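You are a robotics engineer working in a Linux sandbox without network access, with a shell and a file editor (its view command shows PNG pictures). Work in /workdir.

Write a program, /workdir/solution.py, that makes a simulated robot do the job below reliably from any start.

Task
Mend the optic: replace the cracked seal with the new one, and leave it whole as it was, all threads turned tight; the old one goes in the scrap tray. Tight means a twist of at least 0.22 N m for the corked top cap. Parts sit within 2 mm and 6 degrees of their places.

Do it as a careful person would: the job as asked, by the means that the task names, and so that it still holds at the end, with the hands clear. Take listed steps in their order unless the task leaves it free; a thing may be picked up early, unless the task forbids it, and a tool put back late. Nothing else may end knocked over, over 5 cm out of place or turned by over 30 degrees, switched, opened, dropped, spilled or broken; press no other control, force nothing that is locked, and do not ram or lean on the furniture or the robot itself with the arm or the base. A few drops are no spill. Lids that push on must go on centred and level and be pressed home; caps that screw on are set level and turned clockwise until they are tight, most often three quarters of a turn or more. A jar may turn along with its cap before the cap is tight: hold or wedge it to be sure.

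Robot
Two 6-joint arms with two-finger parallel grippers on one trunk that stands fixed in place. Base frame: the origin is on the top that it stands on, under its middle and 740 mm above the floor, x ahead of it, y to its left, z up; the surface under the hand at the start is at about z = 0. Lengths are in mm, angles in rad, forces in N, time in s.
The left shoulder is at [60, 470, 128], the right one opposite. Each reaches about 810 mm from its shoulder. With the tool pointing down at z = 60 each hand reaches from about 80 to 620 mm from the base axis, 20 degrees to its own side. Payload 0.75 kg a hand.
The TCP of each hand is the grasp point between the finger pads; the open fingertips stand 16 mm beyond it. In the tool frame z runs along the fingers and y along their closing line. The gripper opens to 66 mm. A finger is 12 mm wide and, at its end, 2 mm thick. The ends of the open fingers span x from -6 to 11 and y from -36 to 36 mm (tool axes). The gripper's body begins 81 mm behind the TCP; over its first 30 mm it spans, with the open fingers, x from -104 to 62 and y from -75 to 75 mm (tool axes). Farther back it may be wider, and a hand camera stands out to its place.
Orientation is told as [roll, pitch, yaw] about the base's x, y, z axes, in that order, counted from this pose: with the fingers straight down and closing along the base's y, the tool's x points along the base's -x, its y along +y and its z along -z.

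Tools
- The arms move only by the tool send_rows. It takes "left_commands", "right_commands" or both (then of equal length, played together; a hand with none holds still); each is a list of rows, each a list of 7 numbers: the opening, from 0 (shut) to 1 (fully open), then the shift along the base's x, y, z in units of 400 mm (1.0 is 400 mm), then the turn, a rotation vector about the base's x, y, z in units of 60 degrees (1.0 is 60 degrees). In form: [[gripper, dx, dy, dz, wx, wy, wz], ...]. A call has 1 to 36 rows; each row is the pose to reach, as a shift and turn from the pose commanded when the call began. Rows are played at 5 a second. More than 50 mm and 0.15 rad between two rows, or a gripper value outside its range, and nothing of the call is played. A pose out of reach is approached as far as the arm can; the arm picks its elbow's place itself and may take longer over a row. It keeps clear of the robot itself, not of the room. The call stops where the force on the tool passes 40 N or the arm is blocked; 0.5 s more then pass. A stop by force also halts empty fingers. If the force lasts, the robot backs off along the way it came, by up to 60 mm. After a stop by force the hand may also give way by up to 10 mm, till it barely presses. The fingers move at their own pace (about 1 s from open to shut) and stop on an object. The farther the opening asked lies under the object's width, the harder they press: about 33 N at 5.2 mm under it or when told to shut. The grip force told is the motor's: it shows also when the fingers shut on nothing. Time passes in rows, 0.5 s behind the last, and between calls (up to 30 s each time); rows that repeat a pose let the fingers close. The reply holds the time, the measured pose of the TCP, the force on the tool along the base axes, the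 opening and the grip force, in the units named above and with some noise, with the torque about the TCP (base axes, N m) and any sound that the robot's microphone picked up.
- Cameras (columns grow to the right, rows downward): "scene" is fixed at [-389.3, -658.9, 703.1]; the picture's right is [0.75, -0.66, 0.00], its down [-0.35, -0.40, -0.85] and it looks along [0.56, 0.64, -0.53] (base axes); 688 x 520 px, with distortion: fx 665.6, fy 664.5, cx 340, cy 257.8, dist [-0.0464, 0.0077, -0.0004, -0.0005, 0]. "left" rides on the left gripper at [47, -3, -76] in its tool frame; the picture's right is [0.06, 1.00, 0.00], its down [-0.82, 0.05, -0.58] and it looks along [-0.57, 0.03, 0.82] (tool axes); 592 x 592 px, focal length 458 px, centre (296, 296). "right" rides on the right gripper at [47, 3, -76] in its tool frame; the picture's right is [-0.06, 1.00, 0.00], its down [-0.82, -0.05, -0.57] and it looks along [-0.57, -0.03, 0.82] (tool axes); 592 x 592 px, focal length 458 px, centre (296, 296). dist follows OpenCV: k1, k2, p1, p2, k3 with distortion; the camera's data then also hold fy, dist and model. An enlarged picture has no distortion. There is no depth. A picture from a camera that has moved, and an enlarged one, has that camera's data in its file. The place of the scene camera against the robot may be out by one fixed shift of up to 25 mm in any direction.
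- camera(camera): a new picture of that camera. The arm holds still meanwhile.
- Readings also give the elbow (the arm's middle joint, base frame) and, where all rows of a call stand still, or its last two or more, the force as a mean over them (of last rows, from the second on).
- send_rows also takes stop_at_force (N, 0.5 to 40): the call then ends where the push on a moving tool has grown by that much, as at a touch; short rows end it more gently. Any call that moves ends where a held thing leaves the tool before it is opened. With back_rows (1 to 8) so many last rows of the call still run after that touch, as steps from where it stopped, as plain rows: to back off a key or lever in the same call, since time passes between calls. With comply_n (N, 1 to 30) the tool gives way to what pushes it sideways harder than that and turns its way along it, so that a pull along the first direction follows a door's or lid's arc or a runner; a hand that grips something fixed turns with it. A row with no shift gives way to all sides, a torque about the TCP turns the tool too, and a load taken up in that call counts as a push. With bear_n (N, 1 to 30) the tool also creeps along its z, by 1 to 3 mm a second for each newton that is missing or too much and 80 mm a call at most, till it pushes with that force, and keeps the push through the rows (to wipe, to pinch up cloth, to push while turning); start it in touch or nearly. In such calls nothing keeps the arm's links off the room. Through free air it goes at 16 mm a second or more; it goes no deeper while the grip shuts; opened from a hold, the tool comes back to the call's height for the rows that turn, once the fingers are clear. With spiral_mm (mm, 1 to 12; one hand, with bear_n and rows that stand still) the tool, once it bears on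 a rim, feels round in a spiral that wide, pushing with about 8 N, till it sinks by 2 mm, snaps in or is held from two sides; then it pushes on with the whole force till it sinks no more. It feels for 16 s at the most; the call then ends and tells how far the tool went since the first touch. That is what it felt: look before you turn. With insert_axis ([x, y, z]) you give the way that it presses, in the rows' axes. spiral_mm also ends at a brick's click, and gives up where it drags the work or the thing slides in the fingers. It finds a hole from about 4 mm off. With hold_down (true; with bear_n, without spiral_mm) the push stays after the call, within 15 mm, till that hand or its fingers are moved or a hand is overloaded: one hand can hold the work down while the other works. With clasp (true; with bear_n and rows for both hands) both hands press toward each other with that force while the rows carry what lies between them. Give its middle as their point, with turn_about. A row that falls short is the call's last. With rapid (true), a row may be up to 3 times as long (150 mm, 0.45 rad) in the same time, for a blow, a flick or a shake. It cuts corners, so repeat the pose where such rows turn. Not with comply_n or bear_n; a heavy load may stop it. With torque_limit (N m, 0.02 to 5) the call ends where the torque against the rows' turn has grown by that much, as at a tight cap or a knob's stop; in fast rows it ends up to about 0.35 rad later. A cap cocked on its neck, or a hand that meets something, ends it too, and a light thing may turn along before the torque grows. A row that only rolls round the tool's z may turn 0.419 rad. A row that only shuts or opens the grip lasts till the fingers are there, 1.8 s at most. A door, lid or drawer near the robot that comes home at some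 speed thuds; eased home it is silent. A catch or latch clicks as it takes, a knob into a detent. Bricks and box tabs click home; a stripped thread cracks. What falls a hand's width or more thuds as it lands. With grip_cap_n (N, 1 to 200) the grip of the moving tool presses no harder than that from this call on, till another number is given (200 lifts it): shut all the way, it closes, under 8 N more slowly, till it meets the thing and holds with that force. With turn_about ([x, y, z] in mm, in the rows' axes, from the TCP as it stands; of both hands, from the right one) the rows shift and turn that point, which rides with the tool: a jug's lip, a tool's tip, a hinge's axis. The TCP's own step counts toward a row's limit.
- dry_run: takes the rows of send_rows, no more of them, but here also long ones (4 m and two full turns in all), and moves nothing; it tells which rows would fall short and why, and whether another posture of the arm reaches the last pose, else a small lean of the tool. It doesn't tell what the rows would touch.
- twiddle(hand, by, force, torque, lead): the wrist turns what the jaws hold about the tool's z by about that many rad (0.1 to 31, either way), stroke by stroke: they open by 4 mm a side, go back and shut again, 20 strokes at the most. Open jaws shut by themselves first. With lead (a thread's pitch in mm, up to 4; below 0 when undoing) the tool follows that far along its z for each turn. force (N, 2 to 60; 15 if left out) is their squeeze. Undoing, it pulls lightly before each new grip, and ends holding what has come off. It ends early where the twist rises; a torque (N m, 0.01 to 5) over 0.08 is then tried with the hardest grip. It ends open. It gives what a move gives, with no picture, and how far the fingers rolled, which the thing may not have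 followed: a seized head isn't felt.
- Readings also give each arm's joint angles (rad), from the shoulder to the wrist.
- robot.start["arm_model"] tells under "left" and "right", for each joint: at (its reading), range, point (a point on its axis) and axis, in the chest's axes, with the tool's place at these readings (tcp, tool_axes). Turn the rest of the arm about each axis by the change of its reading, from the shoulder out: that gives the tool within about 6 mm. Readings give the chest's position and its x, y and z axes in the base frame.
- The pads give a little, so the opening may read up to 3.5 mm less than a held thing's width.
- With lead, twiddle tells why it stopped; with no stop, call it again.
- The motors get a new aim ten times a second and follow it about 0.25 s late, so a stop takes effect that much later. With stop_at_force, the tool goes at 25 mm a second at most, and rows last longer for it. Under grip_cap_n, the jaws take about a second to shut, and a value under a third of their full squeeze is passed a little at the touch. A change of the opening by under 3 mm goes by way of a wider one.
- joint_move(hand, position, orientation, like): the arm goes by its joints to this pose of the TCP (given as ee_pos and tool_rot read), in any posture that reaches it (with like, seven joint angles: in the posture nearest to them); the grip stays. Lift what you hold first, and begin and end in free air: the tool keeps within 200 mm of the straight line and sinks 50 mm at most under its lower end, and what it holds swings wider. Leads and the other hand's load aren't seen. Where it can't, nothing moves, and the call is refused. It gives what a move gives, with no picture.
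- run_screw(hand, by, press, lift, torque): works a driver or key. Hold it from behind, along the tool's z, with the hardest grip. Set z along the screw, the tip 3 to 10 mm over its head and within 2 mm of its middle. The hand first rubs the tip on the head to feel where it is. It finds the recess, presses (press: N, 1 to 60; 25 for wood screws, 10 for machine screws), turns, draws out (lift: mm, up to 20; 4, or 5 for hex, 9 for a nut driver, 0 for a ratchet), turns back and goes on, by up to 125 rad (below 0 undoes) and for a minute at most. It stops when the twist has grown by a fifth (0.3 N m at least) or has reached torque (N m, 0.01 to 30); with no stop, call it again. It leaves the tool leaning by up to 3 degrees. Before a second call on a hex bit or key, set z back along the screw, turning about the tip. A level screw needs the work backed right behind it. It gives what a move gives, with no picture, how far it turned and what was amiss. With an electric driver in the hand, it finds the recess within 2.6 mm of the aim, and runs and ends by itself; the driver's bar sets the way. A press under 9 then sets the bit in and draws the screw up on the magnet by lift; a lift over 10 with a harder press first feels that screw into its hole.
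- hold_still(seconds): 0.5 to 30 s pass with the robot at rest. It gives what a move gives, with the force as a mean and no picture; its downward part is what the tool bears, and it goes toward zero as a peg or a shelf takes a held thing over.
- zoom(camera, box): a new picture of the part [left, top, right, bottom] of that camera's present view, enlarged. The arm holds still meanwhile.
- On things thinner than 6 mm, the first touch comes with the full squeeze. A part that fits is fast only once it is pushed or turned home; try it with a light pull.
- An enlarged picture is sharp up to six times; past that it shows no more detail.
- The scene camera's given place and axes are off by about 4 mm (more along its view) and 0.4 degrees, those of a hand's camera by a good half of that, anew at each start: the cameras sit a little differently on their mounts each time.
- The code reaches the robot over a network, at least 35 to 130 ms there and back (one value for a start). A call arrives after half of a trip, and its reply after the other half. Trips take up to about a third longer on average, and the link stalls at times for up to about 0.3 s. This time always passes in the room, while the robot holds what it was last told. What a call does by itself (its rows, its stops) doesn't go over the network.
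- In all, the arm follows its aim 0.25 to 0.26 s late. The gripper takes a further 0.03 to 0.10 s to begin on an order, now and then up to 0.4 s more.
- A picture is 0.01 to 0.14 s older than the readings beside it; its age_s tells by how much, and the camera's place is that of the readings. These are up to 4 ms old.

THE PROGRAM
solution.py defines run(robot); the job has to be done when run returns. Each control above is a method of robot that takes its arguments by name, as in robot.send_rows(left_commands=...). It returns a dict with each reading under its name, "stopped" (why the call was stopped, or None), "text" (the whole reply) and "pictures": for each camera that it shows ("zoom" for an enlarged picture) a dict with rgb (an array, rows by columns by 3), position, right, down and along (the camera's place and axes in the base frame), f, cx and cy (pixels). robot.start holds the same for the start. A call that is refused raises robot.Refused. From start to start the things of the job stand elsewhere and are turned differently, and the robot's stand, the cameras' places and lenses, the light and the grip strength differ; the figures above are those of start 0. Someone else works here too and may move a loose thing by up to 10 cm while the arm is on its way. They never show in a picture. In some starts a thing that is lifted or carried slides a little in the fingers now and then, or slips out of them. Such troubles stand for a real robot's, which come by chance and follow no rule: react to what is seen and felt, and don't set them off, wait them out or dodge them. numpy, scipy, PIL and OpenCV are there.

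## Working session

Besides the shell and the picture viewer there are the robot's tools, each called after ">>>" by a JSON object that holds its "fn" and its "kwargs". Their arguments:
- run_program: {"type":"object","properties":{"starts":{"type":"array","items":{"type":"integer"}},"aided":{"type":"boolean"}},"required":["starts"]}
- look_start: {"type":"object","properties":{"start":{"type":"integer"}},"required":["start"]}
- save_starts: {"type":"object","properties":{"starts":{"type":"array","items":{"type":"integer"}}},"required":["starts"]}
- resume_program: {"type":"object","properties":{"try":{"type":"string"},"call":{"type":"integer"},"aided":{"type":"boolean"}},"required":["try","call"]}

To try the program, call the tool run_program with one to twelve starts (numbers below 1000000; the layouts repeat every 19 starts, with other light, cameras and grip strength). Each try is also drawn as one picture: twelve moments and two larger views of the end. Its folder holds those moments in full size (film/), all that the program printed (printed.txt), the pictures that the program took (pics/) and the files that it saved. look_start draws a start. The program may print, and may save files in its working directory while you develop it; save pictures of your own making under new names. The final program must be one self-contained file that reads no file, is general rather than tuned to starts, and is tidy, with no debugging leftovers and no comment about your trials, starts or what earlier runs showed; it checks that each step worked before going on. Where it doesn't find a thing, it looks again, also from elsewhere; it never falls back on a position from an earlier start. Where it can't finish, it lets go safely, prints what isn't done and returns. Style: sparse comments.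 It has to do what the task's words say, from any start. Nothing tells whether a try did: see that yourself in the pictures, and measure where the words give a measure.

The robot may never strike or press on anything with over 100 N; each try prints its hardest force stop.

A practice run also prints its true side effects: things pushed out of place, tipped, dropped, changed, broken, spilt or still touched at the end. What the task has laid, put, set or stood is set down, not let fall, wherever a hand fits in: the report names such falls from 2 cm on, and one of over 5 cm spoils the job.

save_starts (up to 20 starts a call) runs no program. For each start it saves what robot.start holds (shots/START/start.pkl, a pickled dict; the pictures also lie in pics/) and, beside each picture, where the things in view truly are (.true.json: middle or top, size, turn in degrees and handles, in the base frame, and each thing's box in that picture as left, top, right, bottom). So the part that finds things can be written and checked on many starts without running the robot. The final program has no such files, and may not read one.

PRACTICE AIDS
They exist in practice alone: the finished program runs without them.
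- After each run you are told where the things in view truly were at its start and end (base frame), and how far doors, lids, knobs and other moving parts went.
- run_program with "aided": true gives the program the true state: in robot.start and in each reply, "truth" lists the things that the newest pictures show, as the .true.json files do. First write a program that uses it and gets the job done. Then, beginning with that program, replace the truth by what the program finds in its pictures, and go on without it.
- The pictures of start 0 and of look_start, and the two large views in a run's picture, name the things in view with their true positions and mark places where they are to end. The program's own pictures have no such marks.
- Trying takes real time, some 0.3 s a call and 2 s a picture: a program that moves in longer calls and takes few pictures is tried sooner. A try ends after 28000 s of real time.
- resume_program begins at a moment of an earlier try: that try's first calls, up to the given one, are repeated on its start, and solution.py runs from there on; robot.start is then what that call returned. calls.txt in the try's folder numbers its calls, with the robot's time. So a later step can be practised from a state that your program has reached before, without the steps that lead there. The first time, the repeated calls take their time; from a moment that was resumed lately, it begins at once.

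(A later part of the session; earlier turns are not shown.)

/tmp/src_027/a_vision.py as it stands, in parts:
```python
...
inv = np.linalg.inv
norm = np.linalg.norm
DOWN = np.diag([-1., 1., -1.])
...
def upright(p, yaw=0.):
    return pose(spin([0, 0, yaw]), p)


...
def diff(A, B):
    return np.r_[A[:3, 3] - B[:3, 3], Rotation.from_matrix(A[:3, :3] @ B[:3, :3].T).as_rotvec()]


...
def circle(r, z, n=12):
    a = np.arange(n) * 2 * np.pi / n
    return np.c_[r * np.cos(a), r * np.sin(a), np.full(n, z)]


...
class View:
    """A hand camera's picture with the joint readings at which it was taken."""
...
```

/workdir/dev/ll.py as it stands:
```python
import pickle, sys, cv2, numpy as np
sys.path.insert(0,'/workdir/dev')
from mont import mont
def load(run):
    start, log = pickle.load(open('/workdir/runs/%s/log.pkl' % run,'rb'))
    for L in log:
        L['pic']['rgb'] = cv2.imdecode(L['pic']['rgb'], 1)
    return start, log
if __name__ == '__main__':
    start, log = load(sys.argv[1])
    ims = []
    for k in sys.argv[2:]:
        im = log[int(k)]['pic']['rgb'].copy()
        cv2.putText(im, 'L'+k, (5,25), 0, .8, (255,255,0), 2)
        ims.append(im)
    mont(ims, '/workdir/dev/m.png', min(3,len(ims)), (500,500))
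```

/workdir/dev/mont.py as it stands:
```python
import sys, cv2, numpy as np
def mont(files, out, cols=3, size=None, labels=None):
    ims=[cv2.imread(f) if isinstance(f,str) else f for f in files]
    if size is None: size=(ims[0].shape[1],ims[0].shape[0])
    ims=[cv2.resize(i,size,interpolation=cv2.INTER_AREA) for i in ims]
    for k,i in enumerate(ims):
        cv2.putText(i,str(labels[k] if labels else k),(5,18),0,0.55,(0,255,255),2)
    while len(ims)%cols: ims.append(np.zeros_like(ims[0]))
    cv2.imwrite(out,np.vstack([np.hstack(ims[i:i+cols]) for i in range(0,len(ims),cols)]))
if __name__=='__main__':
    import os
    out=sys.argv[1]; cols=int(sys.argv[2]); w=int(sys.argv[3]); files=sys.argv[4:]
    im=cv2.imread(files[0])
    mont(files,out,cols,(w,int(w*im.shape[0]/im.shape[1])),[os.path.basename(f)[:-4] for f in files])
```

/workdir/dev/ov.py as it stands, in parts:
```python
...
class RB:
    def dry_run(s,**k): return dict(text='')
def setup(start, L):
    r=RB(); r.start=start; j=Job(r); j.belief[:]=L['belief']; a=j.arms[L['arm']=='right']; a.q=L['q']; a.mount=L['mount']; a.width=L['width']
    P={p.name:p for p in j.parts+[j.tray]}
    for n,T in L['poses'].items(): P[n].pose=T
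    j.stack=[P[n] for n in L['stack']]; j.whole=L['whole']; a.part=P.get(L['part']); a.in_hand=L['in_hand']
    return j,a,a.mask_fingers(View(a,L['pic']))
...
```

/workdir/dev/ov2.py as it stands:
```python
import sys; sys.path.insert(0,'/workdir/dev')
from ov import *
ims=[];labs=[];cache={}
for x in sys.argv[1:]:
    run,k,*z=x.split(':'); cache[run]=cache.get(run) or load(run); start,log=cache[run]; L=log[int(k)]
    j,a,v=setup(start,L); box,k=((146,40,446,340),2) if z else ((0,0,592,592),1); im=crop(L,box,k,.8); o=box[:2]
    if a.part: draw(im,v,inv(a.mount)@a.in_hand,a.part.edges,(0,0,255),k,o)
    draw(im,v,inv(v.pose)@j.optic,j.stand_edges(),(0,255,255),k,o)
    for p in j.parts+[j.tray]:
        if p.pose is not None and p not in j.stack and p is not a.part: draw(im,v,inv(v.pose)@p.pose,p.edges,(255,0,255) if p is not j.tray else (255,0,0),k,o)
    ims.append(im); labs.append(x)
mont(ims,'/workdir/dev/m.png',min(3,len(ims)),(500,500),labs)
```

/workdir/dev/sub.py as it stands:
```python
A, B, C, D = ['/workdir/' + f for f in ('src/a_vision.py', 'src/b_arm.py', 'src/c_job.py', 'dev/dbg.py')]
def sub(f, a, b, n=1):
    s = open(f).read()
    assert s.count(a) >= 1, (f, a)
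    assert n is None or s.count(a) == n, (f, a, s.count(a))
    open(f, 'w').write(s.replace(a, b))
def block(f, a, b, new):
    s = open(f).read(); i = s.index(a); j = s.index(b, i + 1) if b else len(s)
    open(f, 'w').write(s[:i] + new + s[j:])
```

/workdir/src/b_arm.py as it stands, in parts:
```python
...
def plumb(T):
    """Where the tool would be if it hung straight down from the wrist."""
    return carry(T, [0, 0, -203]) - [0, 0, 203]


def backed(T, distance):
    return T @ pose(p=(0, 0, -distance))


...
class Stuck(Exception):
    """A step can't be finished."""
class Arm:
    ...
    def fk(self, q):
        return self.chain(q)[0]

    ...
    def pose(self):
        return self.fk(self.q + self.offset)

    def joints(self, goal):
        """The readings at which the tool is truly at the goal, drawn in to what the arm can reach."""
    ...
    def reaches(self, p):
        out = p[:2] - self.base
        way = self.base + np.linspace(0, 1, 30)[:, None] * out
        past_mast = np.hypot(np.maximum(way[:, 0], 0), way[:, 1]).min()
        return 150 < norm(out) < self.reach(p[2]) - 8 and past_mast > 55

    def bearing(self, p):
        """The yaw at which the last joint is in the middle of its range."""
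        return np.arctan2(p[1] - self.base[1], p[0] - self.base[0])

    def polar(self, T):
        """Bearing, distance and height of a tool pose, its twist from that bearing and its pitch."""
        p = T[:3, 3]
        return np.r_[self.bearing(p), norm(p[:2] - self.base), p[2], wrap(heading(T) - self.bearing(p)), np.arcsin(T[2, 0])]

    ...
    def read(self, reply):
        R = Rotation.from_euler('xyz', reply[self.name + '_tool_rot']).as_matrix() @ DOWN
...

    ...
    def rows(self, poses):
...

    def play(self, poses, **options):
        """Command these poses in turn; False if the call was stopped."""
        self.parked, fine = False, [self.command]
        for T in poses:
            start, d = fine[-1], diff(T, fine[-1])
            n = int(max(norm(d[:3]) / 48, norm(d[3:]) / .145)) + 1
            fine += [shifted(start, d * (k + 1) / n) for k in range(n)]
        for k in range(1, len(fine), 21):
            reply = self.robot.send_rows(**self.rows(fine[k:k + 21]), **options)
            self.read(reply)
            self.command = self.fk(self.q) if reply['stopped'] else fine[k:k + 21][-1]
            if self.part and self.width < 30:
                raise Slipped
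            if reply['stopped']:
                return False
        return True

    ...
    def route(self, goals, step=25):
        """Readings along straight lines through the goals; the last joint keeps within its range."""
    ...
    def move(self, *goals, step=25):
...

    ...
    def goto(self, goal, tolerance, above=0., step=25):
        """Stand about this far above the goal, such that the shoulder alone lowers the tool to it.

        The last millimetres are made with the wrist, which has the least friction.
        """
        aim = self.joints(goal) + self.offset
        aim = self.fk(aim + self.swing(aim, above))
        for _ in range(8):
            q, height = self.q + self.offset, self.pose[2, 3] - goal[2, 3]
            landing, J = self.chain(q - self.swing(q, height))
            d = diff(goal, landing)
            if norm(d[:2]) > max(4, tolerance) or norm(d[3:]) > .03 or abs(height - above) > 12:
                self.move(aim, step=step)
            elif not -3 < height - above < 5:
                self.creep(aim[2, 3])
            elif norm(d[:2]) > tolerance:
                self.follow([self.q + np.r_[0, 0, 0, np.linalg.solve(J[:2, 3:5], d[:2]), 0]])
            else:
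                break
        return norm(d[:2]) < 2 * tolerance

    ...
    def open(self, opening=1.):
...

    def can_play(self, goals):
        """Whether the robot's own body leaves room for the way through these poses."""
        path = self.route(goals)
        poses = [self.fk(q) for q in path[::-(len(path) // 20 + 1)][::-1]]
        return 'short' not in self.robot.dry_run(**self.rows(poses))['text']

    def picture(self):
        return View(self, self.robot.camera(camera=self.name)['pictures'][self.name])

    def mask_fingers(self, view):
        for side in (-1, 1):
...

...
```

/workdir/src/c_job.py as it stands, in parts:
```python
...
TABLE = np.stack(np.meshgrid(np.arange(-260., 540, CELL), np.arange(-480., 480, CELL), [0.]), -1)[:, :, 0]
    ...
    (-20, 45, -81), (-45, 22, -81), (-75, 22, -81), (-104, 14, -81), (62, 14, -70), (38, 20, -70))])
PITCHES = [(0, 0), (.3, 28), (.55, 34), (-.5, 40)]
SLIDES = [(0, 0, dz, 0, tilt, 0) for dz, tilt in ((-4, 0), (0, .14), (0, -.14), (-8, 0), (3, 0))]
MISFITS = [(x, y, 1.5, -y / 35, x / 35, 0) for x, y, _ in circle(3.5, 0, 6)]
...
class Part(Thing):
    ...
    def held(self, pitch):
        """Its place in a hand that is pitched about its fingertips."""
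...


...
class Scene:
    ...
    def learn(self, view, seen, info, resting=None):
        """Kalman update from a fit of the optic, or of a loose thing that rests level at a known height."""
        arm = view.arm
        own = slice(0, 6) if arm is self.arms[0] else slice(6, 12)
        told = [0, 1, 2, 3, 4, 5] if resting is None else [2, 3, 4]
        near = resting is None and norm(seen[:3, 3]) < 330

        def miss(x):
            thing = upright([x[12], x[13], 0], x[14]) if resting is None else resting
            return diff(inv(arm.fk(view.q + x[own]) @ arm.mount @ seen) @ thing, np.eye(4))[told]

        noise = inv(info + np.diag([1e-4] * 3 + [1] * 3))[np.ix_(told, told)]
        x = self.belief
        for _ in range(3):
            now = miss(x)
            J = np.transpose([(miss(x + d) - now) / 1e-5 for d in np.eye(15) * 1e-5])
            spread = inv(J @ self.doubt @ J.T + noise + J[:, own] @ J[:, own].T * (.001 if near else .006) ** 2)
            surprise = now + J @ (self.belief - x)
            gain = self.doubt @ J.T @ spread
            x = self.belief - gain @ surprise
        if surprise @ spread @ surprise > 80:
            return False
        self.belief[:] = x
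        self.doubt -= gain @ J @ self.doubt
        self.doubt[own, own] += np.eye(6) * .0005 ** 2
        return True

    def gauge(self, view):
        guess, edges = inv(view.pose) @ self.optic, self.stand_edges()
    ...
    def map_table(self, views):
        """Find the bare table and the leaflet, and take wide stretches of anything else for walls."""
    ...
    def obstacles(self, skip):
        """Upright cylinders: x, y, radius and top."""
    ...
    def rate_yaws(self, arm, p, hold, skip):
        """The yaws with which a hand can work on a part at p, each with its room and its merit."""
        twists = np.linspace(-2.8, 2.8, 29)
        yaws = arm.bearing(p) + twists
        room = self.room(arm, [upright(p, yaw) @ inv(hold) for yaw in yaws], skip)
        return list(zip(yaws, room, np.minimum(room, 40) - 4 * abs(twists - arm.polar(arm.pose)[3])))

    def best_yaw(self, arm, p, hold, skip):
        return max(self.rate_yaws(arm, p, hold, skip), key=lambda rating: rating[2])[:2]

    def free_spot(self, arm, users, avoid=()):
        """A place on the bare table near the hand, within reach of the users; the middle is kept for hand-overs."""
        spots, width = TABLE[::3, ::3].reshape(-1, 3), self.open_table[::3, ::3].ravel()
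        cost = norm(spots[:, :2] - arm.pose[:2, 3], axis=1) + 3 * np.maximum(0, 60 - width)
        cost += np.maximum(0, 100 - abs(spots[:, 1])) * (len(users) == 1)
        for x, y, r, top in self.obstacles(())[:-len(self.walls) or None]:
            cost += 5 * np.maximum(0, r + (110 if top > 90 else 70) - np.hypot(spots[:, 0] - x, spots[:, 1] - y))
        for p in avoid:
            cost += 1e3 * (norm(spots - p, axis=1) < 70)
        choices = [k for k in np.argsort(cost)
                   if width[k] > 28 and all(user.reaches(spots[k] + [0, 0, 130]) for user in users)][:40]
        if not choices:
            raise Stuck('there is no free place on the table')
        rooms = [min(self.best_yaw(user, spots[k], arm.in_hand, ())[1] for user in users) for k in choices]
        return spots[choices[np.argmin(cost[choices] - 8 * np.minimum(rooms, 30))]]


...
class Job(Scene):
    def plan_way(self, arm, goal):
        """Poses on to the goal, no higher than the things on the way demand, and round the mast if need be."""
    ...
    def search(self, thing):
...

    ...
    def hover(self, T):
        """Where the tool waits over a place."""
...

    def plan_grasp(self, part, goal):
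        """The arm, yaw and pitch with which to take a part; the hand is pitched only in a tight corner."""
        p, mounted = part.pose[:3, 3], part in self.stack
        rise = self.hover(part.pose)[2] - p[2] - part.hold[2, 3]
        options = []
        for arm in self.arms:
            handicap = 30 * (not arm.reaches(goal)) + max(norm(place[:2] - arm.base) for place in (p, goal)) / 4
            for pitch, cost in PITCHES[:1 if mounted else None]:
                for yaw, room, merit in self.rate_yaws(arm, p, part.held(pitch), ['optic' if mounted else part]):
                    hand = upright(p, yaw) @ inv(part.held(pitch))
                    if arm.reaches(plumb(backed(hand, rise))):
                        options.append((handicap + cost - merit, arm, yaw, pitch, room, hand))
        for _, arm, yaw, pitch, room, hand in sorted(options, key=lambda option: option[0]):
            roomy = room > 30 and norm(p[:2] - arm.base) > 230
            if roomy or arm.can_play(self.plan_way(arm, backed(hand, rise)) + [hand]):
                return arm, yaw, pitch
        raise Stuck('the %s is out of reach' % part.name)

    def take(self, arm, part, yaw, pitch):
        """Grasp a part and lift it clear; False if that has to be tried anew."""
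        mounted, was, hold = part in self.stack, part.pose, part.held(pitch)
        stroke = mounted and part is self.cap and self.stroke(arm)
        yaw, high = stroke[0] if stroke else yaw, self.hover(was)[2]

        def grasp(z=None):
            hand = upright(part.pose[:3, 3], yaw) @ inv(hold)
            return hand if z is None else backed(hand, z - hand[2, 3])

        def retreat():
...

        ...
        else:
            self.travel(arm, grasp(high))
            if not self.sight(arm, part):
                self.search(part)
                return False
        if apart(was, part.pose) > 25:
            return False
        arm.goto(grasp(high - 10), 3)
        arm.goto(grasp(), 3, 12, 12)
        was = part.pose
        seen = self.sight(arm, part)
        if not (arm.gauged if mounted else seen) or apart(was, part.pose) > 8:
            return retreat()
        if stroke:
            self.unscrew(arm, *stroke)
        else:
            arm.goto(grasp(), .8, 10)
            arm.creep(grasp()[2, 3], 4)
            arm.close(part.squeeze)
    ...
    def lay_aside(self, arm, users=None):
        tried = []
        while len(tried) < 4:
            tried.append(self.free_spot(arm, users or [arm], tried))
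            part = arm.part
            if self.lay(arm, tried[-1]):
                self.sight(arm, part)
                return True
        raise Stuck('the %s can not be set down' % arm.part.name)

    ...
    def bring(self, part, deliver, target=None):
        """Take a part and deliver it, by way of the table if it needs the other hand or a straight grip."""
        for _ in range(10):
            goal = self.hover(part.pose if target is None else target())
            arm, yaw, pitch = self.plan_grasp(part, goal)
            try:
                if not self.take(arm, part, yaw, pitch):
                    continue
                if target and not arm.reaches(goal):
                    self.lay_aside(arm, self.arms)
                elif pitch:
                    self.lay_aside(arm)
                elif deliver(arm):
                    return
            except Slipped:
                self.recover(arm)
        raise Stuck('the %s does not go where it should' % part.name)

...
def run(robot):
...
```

View /workdir/dev/m.png

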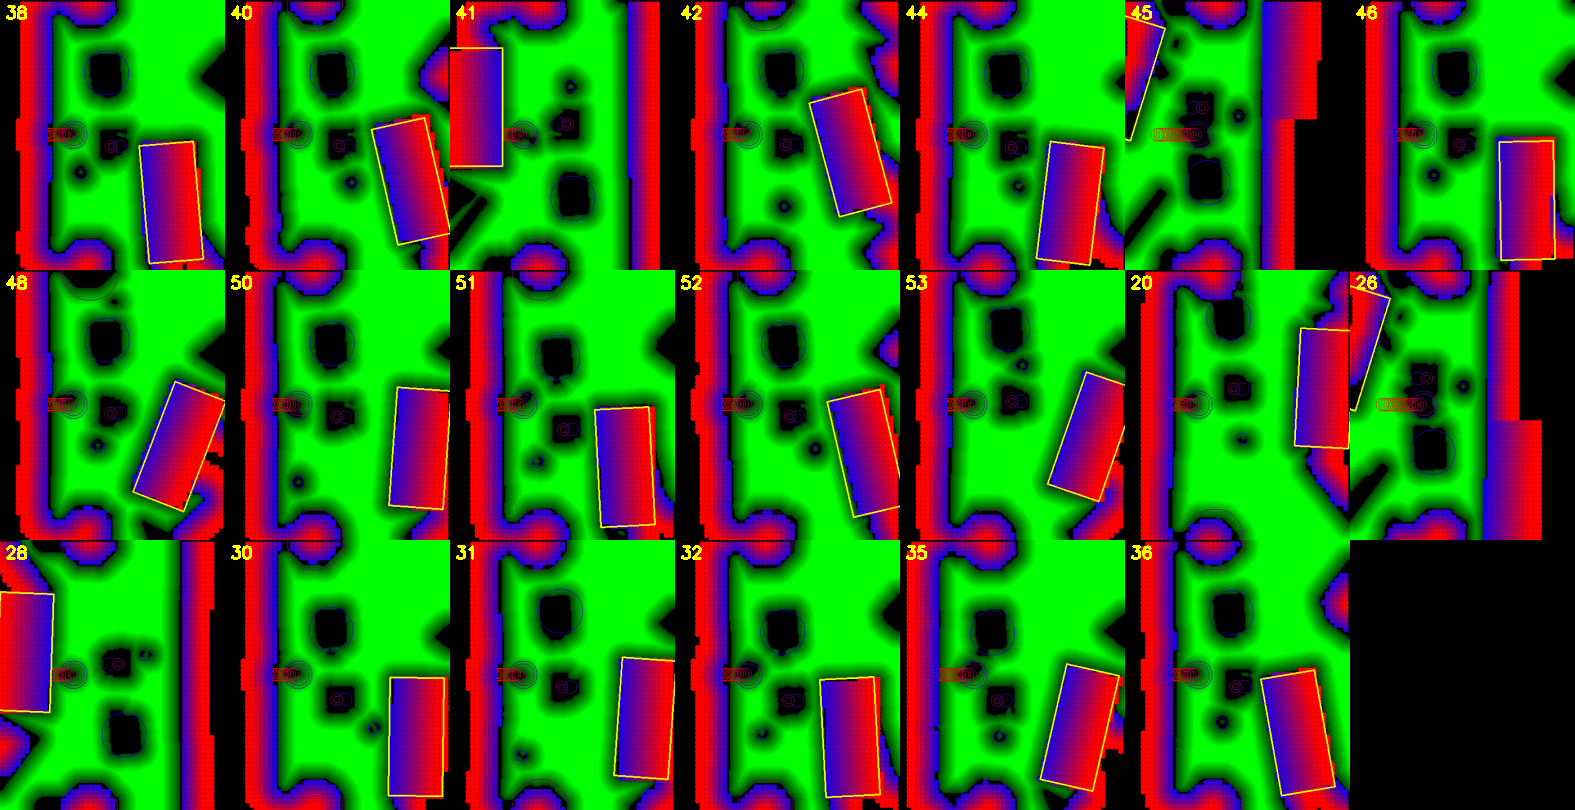

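```bash
cd /workdir && python - <<'E'
s=open('dev/ll.py').read()
s=s.replace("    for L in log:\n","    if 'left' not in start.get('pictures', {}) or 'right' not in start['pictures']:\n        import glob\n        for d in sorted(glob.glob('/workdir/runs/*_start%s/log.pkl' % run.split('start')[1])):\n            start = pickle.load(open(d,'rb'))[0]\n            if len(start.get('pictures', {})) == 3: break\n    for L in log:\n",1)
open('dev/ll.py','w').write(s)
E
rm dev/m.png; python dev/ov2.py 029_start51:7 029_start51:8 029_start51:9
```

```text
(no output)
```

View /workdir/dev/m.png

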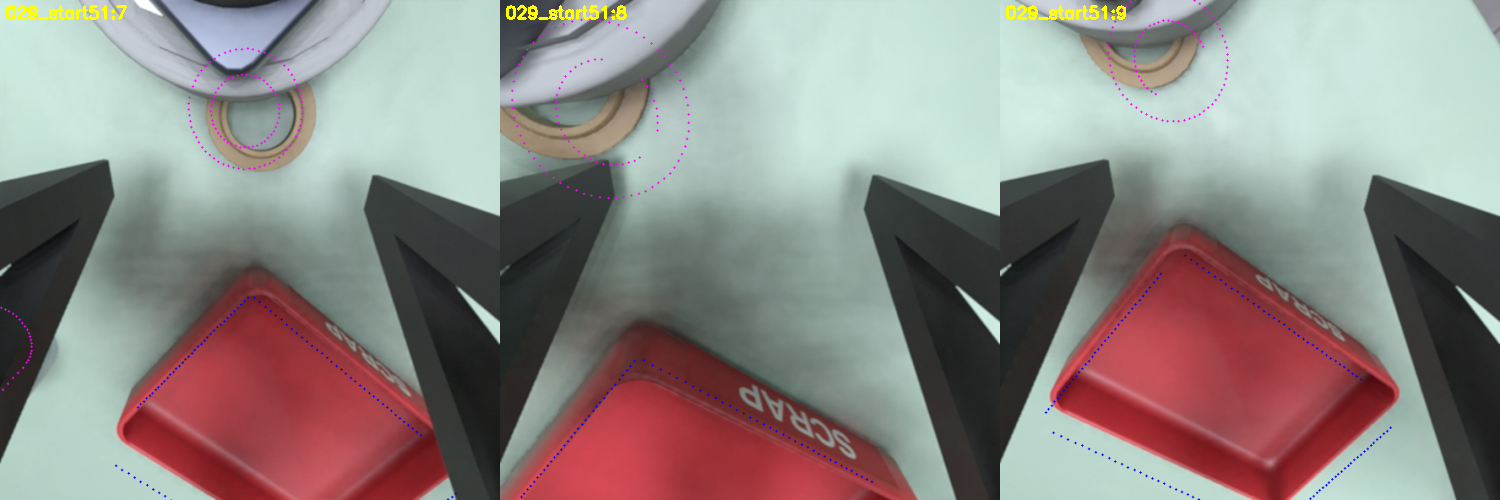

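```bash
cd /workdir && grep EXTRA runs/029_start51/log.txt | cut -c1-330 | sed 's/  */ /g' | head -14; grep -h EXTRA runs/027*/log.txt | sed 's/.*EXTRA//; s/[0-9.-]\+/N/g' | cut -c1-200 | sort | uniq -c | sort -rn | head
```

```text
 367.0 c19 EXTRA dry_run [('left hand would fall short', "row 16, 17 (row 16: the arm would meet the robot's body; short by 19.0 mm and 0.0 rad; no clear posture reaches the last pose from here)")]
 367.0 c20 EXTRA dry_run [('left hand would fall short', "row 18, 19 (row 18: the arm would meet the robot's body; short by 32.0 mm and 0.0 rad; no clear posture reaches the last pose from here)")]
 367.0 c21 EXTRA dry_run [('left hand would fall short', "row 15, 16 (row 15: the arm would meet the robot's body; short by 28.0 mm and 0.0 rad; no clear posture reaches the last pose from here)")]
 367.0 c22 EXTRA dry_run [('left hand would fall short', 'row 13, 14, 15, 16 (row 13: joint 6 at its end (1 is at the shoulder); short by 3.0 mm and 0.401 rad; no clear posture reaches the last pose from here')]
 367.0 c23 EXTRA dry_run [('left hand would fall short', "row 15, 16 (row 15: the arm would meet the robot's body; short by 26.0 mm and 0.0 rad; no clear posture reaches the last pose from here; it does with ")]
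 367.0 c24 EXTRA dry_run [('left hand would fall short', "row 17 (row 17: the arm would meet the robot's body; short by 42.0 mm and 0.0 rad; no clear posture reaches the last pose from here)")]
 367.0 c25 EXTRA dry_run [('left hand would fall short', "row 15, 16, 17, 18 (row 15: the arm would meet the robot's body; short by 39.0 mm and 0.0 rad; no clear posture reaches the last pose from here)")]
 367.0 c26 EXTRA dry_run [('left hand would fall short', "row 18, 19 (row 18: the arm would meet the robot's body; short by 35.0 mm and 0.0 rad; no clear posture reaches the last pose from here)")]
 367.0 c27 EXTRA dry_run [('left hand would fall short', "row 17 (row 17: the arm would meet the robot's body; short by 62.0 mm and 0.0 rad; no clear posture reaches the last pose from here; it does with the ")]
 367.0 c28 EXTRA dry_run [('left hand would fall short', "row 12, 13, 14 (row 12: the arm would meet the robot's body; short by 16.0 mm and 0.0 rad; no clear posture reaches the last pose from here)")]
 367.0 c29 EXTRA dry_run [('left hand would fall short', "row 13, 14 (row 13: the arm would meet the robot's body; short by 37.0 mm and 0.0 rad; no clear posture reaches the last pose from here)")]
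 367.0 c30 EXTRA dry_run [('left hand would fall short', "row 13, 14, 15 (row 13: the arm would meet the robot's body; short by 34.0 mm and 0.0 rad; no clear posture reaches the last pose from here)")]
 367.0 c31 EXTRA dry_run [('left hand would fall short', "row 12, 13, 14 (row 12: the arm would meet the robot's body; short by 19.0 mm and 0.0 rad; no clear posture reaches the last pose from here)")]
 367.0 c32 EXTRA dry_run [('left hand would fall short', "row 18, 19, 20 (row 18: the arm would meet the robot's body; short by 46.0 mm and 0.0 rad; no clear posture reaches the last pose from here)")]
      1  dry_run [('left hand would fall short', 'row N, N, N, N, N, N (row N: joint N at its end (N is at the shoulder); short by N mm and N rad; another posture of the arm reaches the last p')]
      1  dry_run [('left hand would fall short', 'row N, N, N, N (row N: joint N at its end (N is at the shoulder); short by N mm and N rad; another posture of the arm reaches the last pose)')]
```

```bash
cd /workdir && grep EXTRA runs/029_start51/log.txt | grep -v dry_run | cut -c1-400 | sed 's/  */ /g' | head -24; grep -h "EXTRA" runs/02[4-7]*/log.txt | grep -v dry_run | sed 's/.*EXTRA//; s/[0-9.-]\+/N/g' | cut -c1-200 | sort | uniq -c | sort -rn | head; grep -n "=can_play False" runs/027*/log.txt | head -3; sed -n 40,52p runs/029_start51/calls.txt | cut -c1-200; ls runs/029_start51
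```

```text
 391.4 c44 EXTRA send_rows [('left hand out of reach, approached as far as the arm can', "row 2 (row 2: the arm would meet the robot's body; short by 5.0 mm and 0.0 rad)")]
 392.4 c45 EXTRA send_rows [('left hand out of reach, approached as far as the arm can', "row 2 (row 2: the arm would meet the robot's body; short by 5.0 mm and 0.0 rad)")]
 393.7 c46 EXTRA send_rows [('left hand out of reach, approached as far as the arm can', "row 2 (row 2: the arm would meet the robot's body; short by 9.0 mm and 0.017 rad)")]
 394.8 c47 EXTRA send_rows [('left hand out of reach, approached as far as the arm can', "row 2 (row 2: the arm would meet the robot's body; short by 5.0 mm and 0.017 rad)")]
 396.2 c48 EXTRA send_rows [('left hand out of reach, approached as far as the arm can', "row 4 (row 4: the arm would meet the robot's body; short by 9.0 mm and 0.035 rad)")]
 398.3 c49 EXTRA send_rows [('left hand out of reach, approached as far as the arm can', "row 7 (row 7: the arm would meet the robot's body; short by 6.0 mm and 0.017 rad)")]
 399.7 c50 EXTRA send_rows [('left hand out of reach, approached as far as the arm can', "row 4 (row 4: the arm would meet the robot's body; short by 4.0 mm and 0.017 rad)")]
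 401.2 c51 EXTRA send_rows [('left hand out of reach, approached as far as the arm can', "row 4 (row 4: the arm would meet the robot's body; short by 7.0 mm and 0.035 rad)")]
 425.0 c77 EXTRA send_rows [('left hand out of reach, approached as far as the arm can', "row 2 (row 2: the arm would meet the robot's body; short by 3.0 mm and 0.0 rad)")]
 425.9 c78 EXTRA send_rows [('left hand out of reach, approached as far as the arm can', "row 1 (row 1: the arm would meet the robot's body; short by 9.0 mm and 0.035 rad)")]
 426.9 c79 EXTRA send_rows [('left hand out of reach, approached as far as the arm can', "row 2 (row 2: the arm would meet the robot's body; short by 13.0 mm and 0.017 rad)")]
 428.2 c80 EXTRA send_rows [('left hand out of reach, approached as far as the arm can', "row 3 (row 3: the arm would meet the robot's body; short by 11.0 mm and 0.035 rad)")]
 430.0 c81 EXTRA send_rows [('left hand out of reach, approached as far as the arm can', "row 6 (row 6: the arm would meet the robot's body; short by 11.0 mm and 0.035 rad)")]
 431.9 c82 EXTRA send_rows [('left hand out of reach, approached as far as the arm can', "row 6 (row 6: the arm would meet the robot's body; short by 11.0 mm and 0.052 rad)")]
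 434.0 c83 EXTRA send_rows [('left hand out of reach, approached as far as the arm can', "row 7 (row 7: the arm would meet the robot's body; short by 9.0 mm and 0.035 rad)")]
 436.1 c84 EXTRA send_rows [('left hand out of reach, approached as far as the arm can', "row 7 (row 7: the arm would meet the robot's body; short by 8.0 mm and 0.035 rad)")]
 463.0 c101 EXTRA send_rows [('left hand out of reach, approached as far as the arm can', "row 3 (row 3: the arm would meet the robot's body; short by 14.0 mm and 0.035 rad)")]
 464.8 c102 EXTRA send_rows [('left hand out of reach, approached as far as the arm can', "row 6 (row 6: the arm would meet the robot's body; short by 4.0 mm and 0.017 rad)")]
 466.6 c103 EXTRA send_rows [('left hand out of reach, approached as far as the arm can', "row 5 (row 5: the arm would meet the robot's body; short by 4.0 mm and 0.017 rad)")]
 468.4 c104 EXTRA send_rows [('left hand out of reach, approached as far as the arm can', "row 6 (row 6: the arm would meet the robot's body; short by 6.0 mm and 0.017 rad)")]
 471.1 c105 EXTRA send_rows [('left hand out of reach, approached as far as the arm can', "row 10 (row 10: the arm would meet the robot's body; short by 8.0 mm and 0.017 rad)")]
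 473.2 c106 EXTRA send_rows [('left hand out of reach, approached as far as the arm can', "row 7 (row 7: the arm would meet the robot's body; short by 6.0 mm and 0.017 rad)")]
 477.9 c108 EXTRA send_rows [('left hand out of reach, approached as far as the arm can', "row 7 (row 7: the arm would meet the robot's body; short by 14.0 mm and 0.052 rad)")]
 504.6 c125 EXTRA send_rows [('left hand out of reach, approached as far as the arm can', "row 2 (row 2: the arm would meet the robot's body; short by 6.0 mm and 0.017 rad)")]
    159  send_rows [('stops so far', 'N, the hardest at N N')]
40 75.1 s send_rows
41 80.0 s send_rows
42 82.1 s send_rows
43 83.4 s send_rows
44 84.6 s send_rows
45 85.9 s send_rows
46 86.6 s send_rows
47 88.1 s send_rows
48 89.3 s send_rows
49 90.6 s send_rows
50 91.4 s send_rows
51 92.8 s send_rows
52 94.2 s send_rows
calls.txt
film
film.png
log.pkl
log.txt
pics
printed.txt
solution.py
```

```bash
cd /workdir/runs/028_start13 && python - <<'E'
import re
cur=None
for l in open('texts.txt'):
    m=re.match(r'(\w+) (\(.*?\)) (\S+) (\S+) (.*)',l); k=(m[1],m[2],m[3])
    if m[2] not in ('(31, 44)','(56, 0)','(0, 56)','(75, 10)','(-3, -366)') or k[:2]==('right','(31, 44)'): continue
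    if k!=cur: print('\n%-26s'%(k,),end=''); cur=k
    t=m[5]; s=re.search(r'row (\d+): (.*?); short by (\S+) mm',t)
    print('%7s'%('ok' if not s else ('b' if 'body' in s[2] else 'J'+s[2][6] if 'joint' in s[2] else '?')+s[3][:-2]+'r'+s[1]),end='')
E
```

```text
('left', '(31, 44)', '0')   b55r9  b76r9  b75r9  b23r8  b45r8 b104r9   b4r8  b81r9  b79r9  b57r9  b43r9  b31r9  J64r8
('left', '(31, 44)', '0.3')  b50r9 b104r9  b27r8  b94r9  b44r7  b12r8  b29r8  b91r9  b76r9  b53r9  b47r9     ok     ok
('left', '(31, 44)', '0.6')  b19r8  b10r8  b41r8  b36r8  b20r6  b39r8   b9r8  b94r9  b86r9  b58r9  b48r9  b42r9  J63r6
('left', '(31, 44)', '-0.3')  b79r9  b79r9  b73r9   b6r8  b14r8  b75r9  b47r9  b69r9 b109r9 b109r9  b52r9  b78r9  b41r9
('left', '(31, 44)', '-0.6')  b91r9  b88r9  b99r9  b82r9  b43r9     ok  b43r9  b20r8  b23r8  b19r8 b130r9 b115r9  J62r7
('left', '(56, 0)', '0')    b67r9  b77r9  b61r9  b41r8  b72r9 b119r9 b117r9  b80r9  b62r9  b31r9  b35r9  b38r9  J65r8
('left', '(56, 0)', '0.3')  b72r9 b118r9  b82r9   b9r7   b6r8  b23r8 b102r9  b81r9  b50r9     ok     ok  b44r9  b54r9
('left', '(56, 0)', '0.6')  b32r8  b47r8  b38r8  b55r7   b4r7  b49r8 J517r8  b86r9  b49r9     ok     ok  b49r9  J63r6
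('left', '(56, 0)', '-0.3')  b71r9  b67r9  b46r9  b59r9  b48r9  b96r9 b112r9  b95r9  b88r9  b59r9  b80r9  b51r9  b69r9
('left', '(56, 0)', '-0.6')  b41r9  b49r9  b39r9     ok  b48r9  b45r8 b102r9  b45r8  b38r8  b11r8 b142r9  b96r9  J62r7
('left', '(0, 56)', '0')    b33r9 b106r9 b111r9  b18r8  b11r7  b52r8 b108r9  b61r9 b106r9  b74r9  b64r9  b45r9  b44r9
('left', '(0, 56)', '0.3')     ok  b49r9  b33r8   b6r8  b27r7  b72r8  b31r8 b143r9 b112r9  b70r9  b54r9  b50r9  b12r9
('left', '(0, 56)', '0.6')     ok  b48r9  b47r8  b56r8  b10r6  b21r7  b25r8   b7r8 b111r9  b93r9 b101r9  b85r9  J63r6
('left', '(0, 56)', '-0.3')  b91r9 b118r9  b88r9  b17r8  b14r7  b14r8 b107r9  b44r9 b125r9   b8r8  b80r9  b60r9  b81r9
('left', '(0, 56)', '-0.6') b130r9 b101r9  b10r8   b6r8  b27r8  b12r8     ok  b40r9  b49r9  b25r8 b139r9 b131r9  J62r7
('left', '(75, 10)', '0')   b50r9  b52r9  b35r9  b14r8  b28r9  b66r9  b71r9  b50r9  b35r9   b6r9   b4r9  b12r9  J62r8
('left', '(75, 10)', '0.3')  b50r9  b79r9   b4r8  b64r8  b69r9 b111r9  b72r9  b48r9     ok     ok     ok     ok  b31r9
('left', '(75, 10)', '0.6')   b9r8  b26r8  b15r8  b42r7  b42r8 J511r8 J516r8  b50r9     ok     ok     ok     ok  J62r6
('left', '(75, 10)', '-0.3')  b44r9  b45r9     ok     ok     ok  b46r9  b67r9  b61r9  b57r9  b35r9  b58r9  b36r9  b55r9
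('left', '(75, 10)', '-0.6')  b50r9  b40r9     ok     ok     ok  b44r9  b60r9   b9r8  b16r8 b118r9 b112r9  b69r9  b74r9
('right', '(-3, -366)', '0')  J62r7 b101r9  b99r9  b95r9  b95r9  b82r9  b37r9  b89r9  b89r9  b90r9  b91r9  b94r9  b96r9
('right', '(-3, -366)', '0.3')  J62r7  b90r9  b90r9  b90r9  b91r9  b80r9     ok  b86r9  b90r9  b89r9  b88r9  b90r9  b95r9
('right', '(-3, -366)', '0.6')   b6r8 b122r9  b89r9  b90r9  b90r9  b80r9     ok  b84r9  b89r9  b90r9  b90r9 J124r8 J640r6
('right', '(-3, -366)', '-0.3')  b71r9  b98r9  b93r9  b90r9  b89r9  b88r9  b62r9   b9r8  b29r8  b89r9  b89r9  b89r9  b74r9
('right', '(-3, -366)', '-0.6')  b46r9  b93r9  b91r9  b90r9 J115r8 J122r8   ?1r6  b14r7  b29r8  b88r9  b89r9  b88r9  b69r9
```

```bash
cd /workdir && cat > /tmp/e.py <<'E'
import sys; sys.path.insert(0,'/workdir/dev')
from sub import *
block(B, "            self.command = self.fk(self.q) if reply['stopped']", "        return True\n\n    def relax", '''            cut_short = reply['stopped'] or 'out of reach' in reply['text']
            self.command = self.fk(self.q) if cut_short else fine[k:k + 21][-1]
            if self.part and self.width < 30:
                raise Slipped
            if cut_short:
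                return False
''')
sub(B, "False if the call was stopped.", "False if the call was cut short.")
sub(B, "                self.move(aim, step=step)\n", "                if not self.move(aim, step=step):\n                    return False\n")
block(B, "    def can_play(", "    def picture(", '''    def can_play(self, way, also=()):
        """Whether the robot's own body leaves room for this way, and then for these poses."""
        path = self.route(way)
        path = path[::-(len(path) // 20 + 1)][::-1] + [self.joints(T) for T in also]
        return 'short' not in self.robot.dry_run(**self.rows(map(self.fk, path)))['text']

''')
sub(C, "PITCHES = [(0, 0), (.3, 28), (.55, 34), (-.5, 40)]\n", "PITCHES = [(0, 0), (.45, 35), (-.55, 45)]\n")
block(C, "        twists = np.linspace(-2.8, 2.8, 29)", "    def best_yaw(", '''        twists = np.linspace(-2.8, 2.8, 41)
        yaws = arm.bearing(p) + twists
        room = self.room(arm, [upright(p, yaw) @ inv(hold) for yaw in yaws], skip)
        merit = np.minimum(room, 40) + 3 * np.minimum(room - 12, 0) - 4 * abs(twists - arm.polar(arm.pose)[3])
        return list(zip(yaws, room, merit))

''')
block(C, "    def plan_grasp(", "    def take(", '''    def plan_grasp(self, part, goal, tried):
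        """The arm, yaw and pitch with which to take a part; the hand is pitched only in a tight corner."""
        p, mounted = part.pose[:3, 3], part in self.stack
        rise = self.hover(part.pose)[2] - p[2] - part.hold[2, 3]
        options = []
        for arm in self.arms:
            handicap = 30 * (not arm.reaches(goal)) + max(norm(place[:2] - arm.base) for place in (p, goal)) / 4
            for pitch, cost in PITCHES[:1 if mounted else None]:
                for yaw, room, merit in self.rate_yaws(arm, p, part.held(pitch), ['optic' if mounted else part]):
                    hand = upright(p, yaw) @ inv(part.held(pitch))
                    merit -= handicap + cost + 10 * sum(np.all(abs(diff(hand, T)) < [8] * 3 + [.2] * 3) for T in tried)
                    if arm.reaches(plumb(backed(hand, rise))):
                        options.append((merit, arm, yaw, pitch, room, hand))
        for leeway in (5, 1):
            for _, arm, yaw, pitch, room, hand in sorted(options, key=lambda option: -option[0])[:60]:
                near = [pose(p=d) @ hand for z in (30, -5) for d in circle(leeway, z, 5)]
                roomy = room > 30 and norm(p[:2] - arm.base) > 230
                if roomy or arm.can_play(self.plan_way(arm, backed(hand, rise)), near):
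                    tried.append(hand)
                    return arm, yaw, pitch
        raise Stuck('the %s is out of reach' % part.name)

''')
sub(C, "        for _ in range(10):\n            goal = self.hover(part.pose if target is None else target())\n            arm, yaw, pitch = self.plan_grasp(part, goal)", "        tried = []\n        while len(tried) < 10:\n            goal = self.hover(part.pose if target is None else target())\n            arm, yaw, pitch = self.plan_grasp(part, goal, tried)")
sub(C, '''        arm.goto(grasp(), 3, 12, 12)
        was = part.pose
''', '''        if not arm.goto(grasp(), 3, 12, 12):
            return retreat()
        was = part.pose
''')
block(C, "        cost = norm(spots[:, :2] - arm.pose[:2, 3], axis=1)", "        for p in avoid:", '''        cost = norm(spots[:, :2] - arm.pose[:2, 3], axis=1) / 2 + 3 * np.maximum(0, 55 - width)
        cost += 2 * np.clip(130 - abs(spots[:, 1]), 0, 80) * (len(users) == 1)
        for centre, distance in [((0, 0), 200)] + [(other.base, 250) for other in self.arms]:
            cost += 2 * np.maximum(0, distance - norm(spots[:, :2] - centre, axis=1))
        for x, y, r, top in self.obstacles(())[:-len(self.walls) or None]:
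            cost += 5 * np.maximum(0, r + (100 if top > 90 else 55) - np.hypot(spots[:, 0] - x, spots[:, 1] - y))
''')
E
python /tmp/e.py; cat > dev/t16.py <<'E'
import sys,glob,os,time; sys.path.insert(0,'/workdir/dev')
from ov import *
ims=[];labs=[];seen=set()
for run in [os.path.basename(d) for p in sys.argv[1:] for d in sorted(glob.glob('runs/%s*'%p))]:
    n=int(run.split('start')[1])%19
    if n in seen: continue
    start,log=load(run)
    if len(log)<8: continue
    seen.add(n)
    j,a,v=setup(start,log[6]); views=[]
    for L in log[:6]:
        a=j.arms[L['arm']=='right']; a.q=L['q']; a.mount=L['mount']; a.width=L['width']; views.append(a.mask_fingers(View(a,L['pic'])))
    j.map_table(views); out=[]; spots=[]
    for part in (j.cap,j.tube,j.old):
        goal=j.hover(j.tray.pose if part is j.old else part.pose)
        t0=time.time(); a,yaw,pitch=j.plan_grasp(part,goal,[]) if not setattr(j,'park',lambda *a:0) else 0
        a.q=a.joints(upright(j.hover(j.optic),yaw)@pose(DOWN)); a.part=part; a.in_hand=part.hold; j.stack.remove(part)
        if part is not j.old or not a.reaches(goal):
            p=j.free_spot(a,[a] if part is not j.old else j.arms); part.pose=upright(p); spots.append(p)
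            out.append('%s %s r%d'%(a.name[0],p[:2],j.best_yaw(a,p,a.in_hand,())[1]))
        else: part.pose=j.tray.pose
        a.part=None
    a,yaw,pitch=j.plan_grasp(j.new,j.hover(j.optic),[]); out.append('new %s %.2f r%d'%(a.name[0],pitch,j.best_yaw(a,j.new.pose[:3,3],j.new.hold,[j.new])[1]))
    print(n,' | '.join(out),'%.1fs'%(time.time()-t0))
    im=np.zeros(TABLE.shape,np.uint8); im[...,1]=np.clip(j.open_table*2+60*(j.open_table>0),0,200); im=cv2.resize(im,None,fx=2,fy=2)
    px=lambda p:(int((p[0]+260)/2),int((p[1]+480)/2))
    for c in j.obstacles(()): cv2.circle(im,px(c),int(c[2]/2),(255-min(255,int(c[3])),0,min(255,int(c[3]))),-1 if c[2]<11 else 2)
    for p,col in zip(spots,((0,0,0),(255,255,255),(0,200,255))): cv2.circle(im,px(p),11,col,-1)
    ims.append(im[::-1].copy()); labs.append(str(n))
mont(ims,'dev/m.png',7,(225,270),labs)
E
python dev/t16.py 027 026 024
```

```text
0 r [ 136. -168.] r39 | r [  64. -204.] r31 | new r 0.00 r42 0.1s
2 r [ 112. -168.] r34 | r [  40. -204.] r37 | new r 0.00 r44 0.1s
3 l [244. 132.] r35 | l [ 88. 180.] r38 | new l 0.00 r40 0.1s
4 r [ 160. -156.] r38 | r [  76. -192.] r40 | new r 0.00 r44 0.2s
6 r [  76. -192.] r41 | r [  -8. -216.] r32 | new r 0.00 r41 0.1s
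7 l [ 76. 204.] r43 | l [-20. 216.] r41 | l [148. -72.] r38 | new l 0.00 r31 0.8s
8 r [ 148. -156.] r38 | r [  88. -204.] r31 | new r 0.00 r36 0.2s
10 r [ 184. -144.] r30 | r [ 136. -216.] r35 | new r 0.00 r32 0.1s
12 r [ 136. -168.] r38 | r [ 232. -132.] r34 | new r 0.00 r29 0.3s
13 r [ 184. -204.] r38 | r [ 208. -276.] r31 | r [208.  24.] r37 | new r 0.00 r48 0.7s
14 r [ 148. -168.] r38 | r [  64. -192.] r42 | new r 0.00 r40 0.1s
15 l [256. 132.] r39 | l [  4. 204.] r35 | new l 0.00 r36 0.1s
1 l [184. 168.] r38 | l [256. 132.] r37 | new r 0.00 r43 0.1s
9 l [208. 156.] r45 | l [124. 156.] r37 | new l 0.00 r27 0.3s
11 r [ 100. -204.] r39 | r [ 184. -204.] r40 | r [244. -24.] r34 | new r 0.00 r25 1.2s
16 r [ 196. -156.] r37 | r [  16. -204.] r36 | r [196. -36.] r32 | new r 0.00 r39 1.1s
17 r [ 172. -156.] r30 | r [  16. -204.] r34 | new r 0.00 r39 0.1s
```

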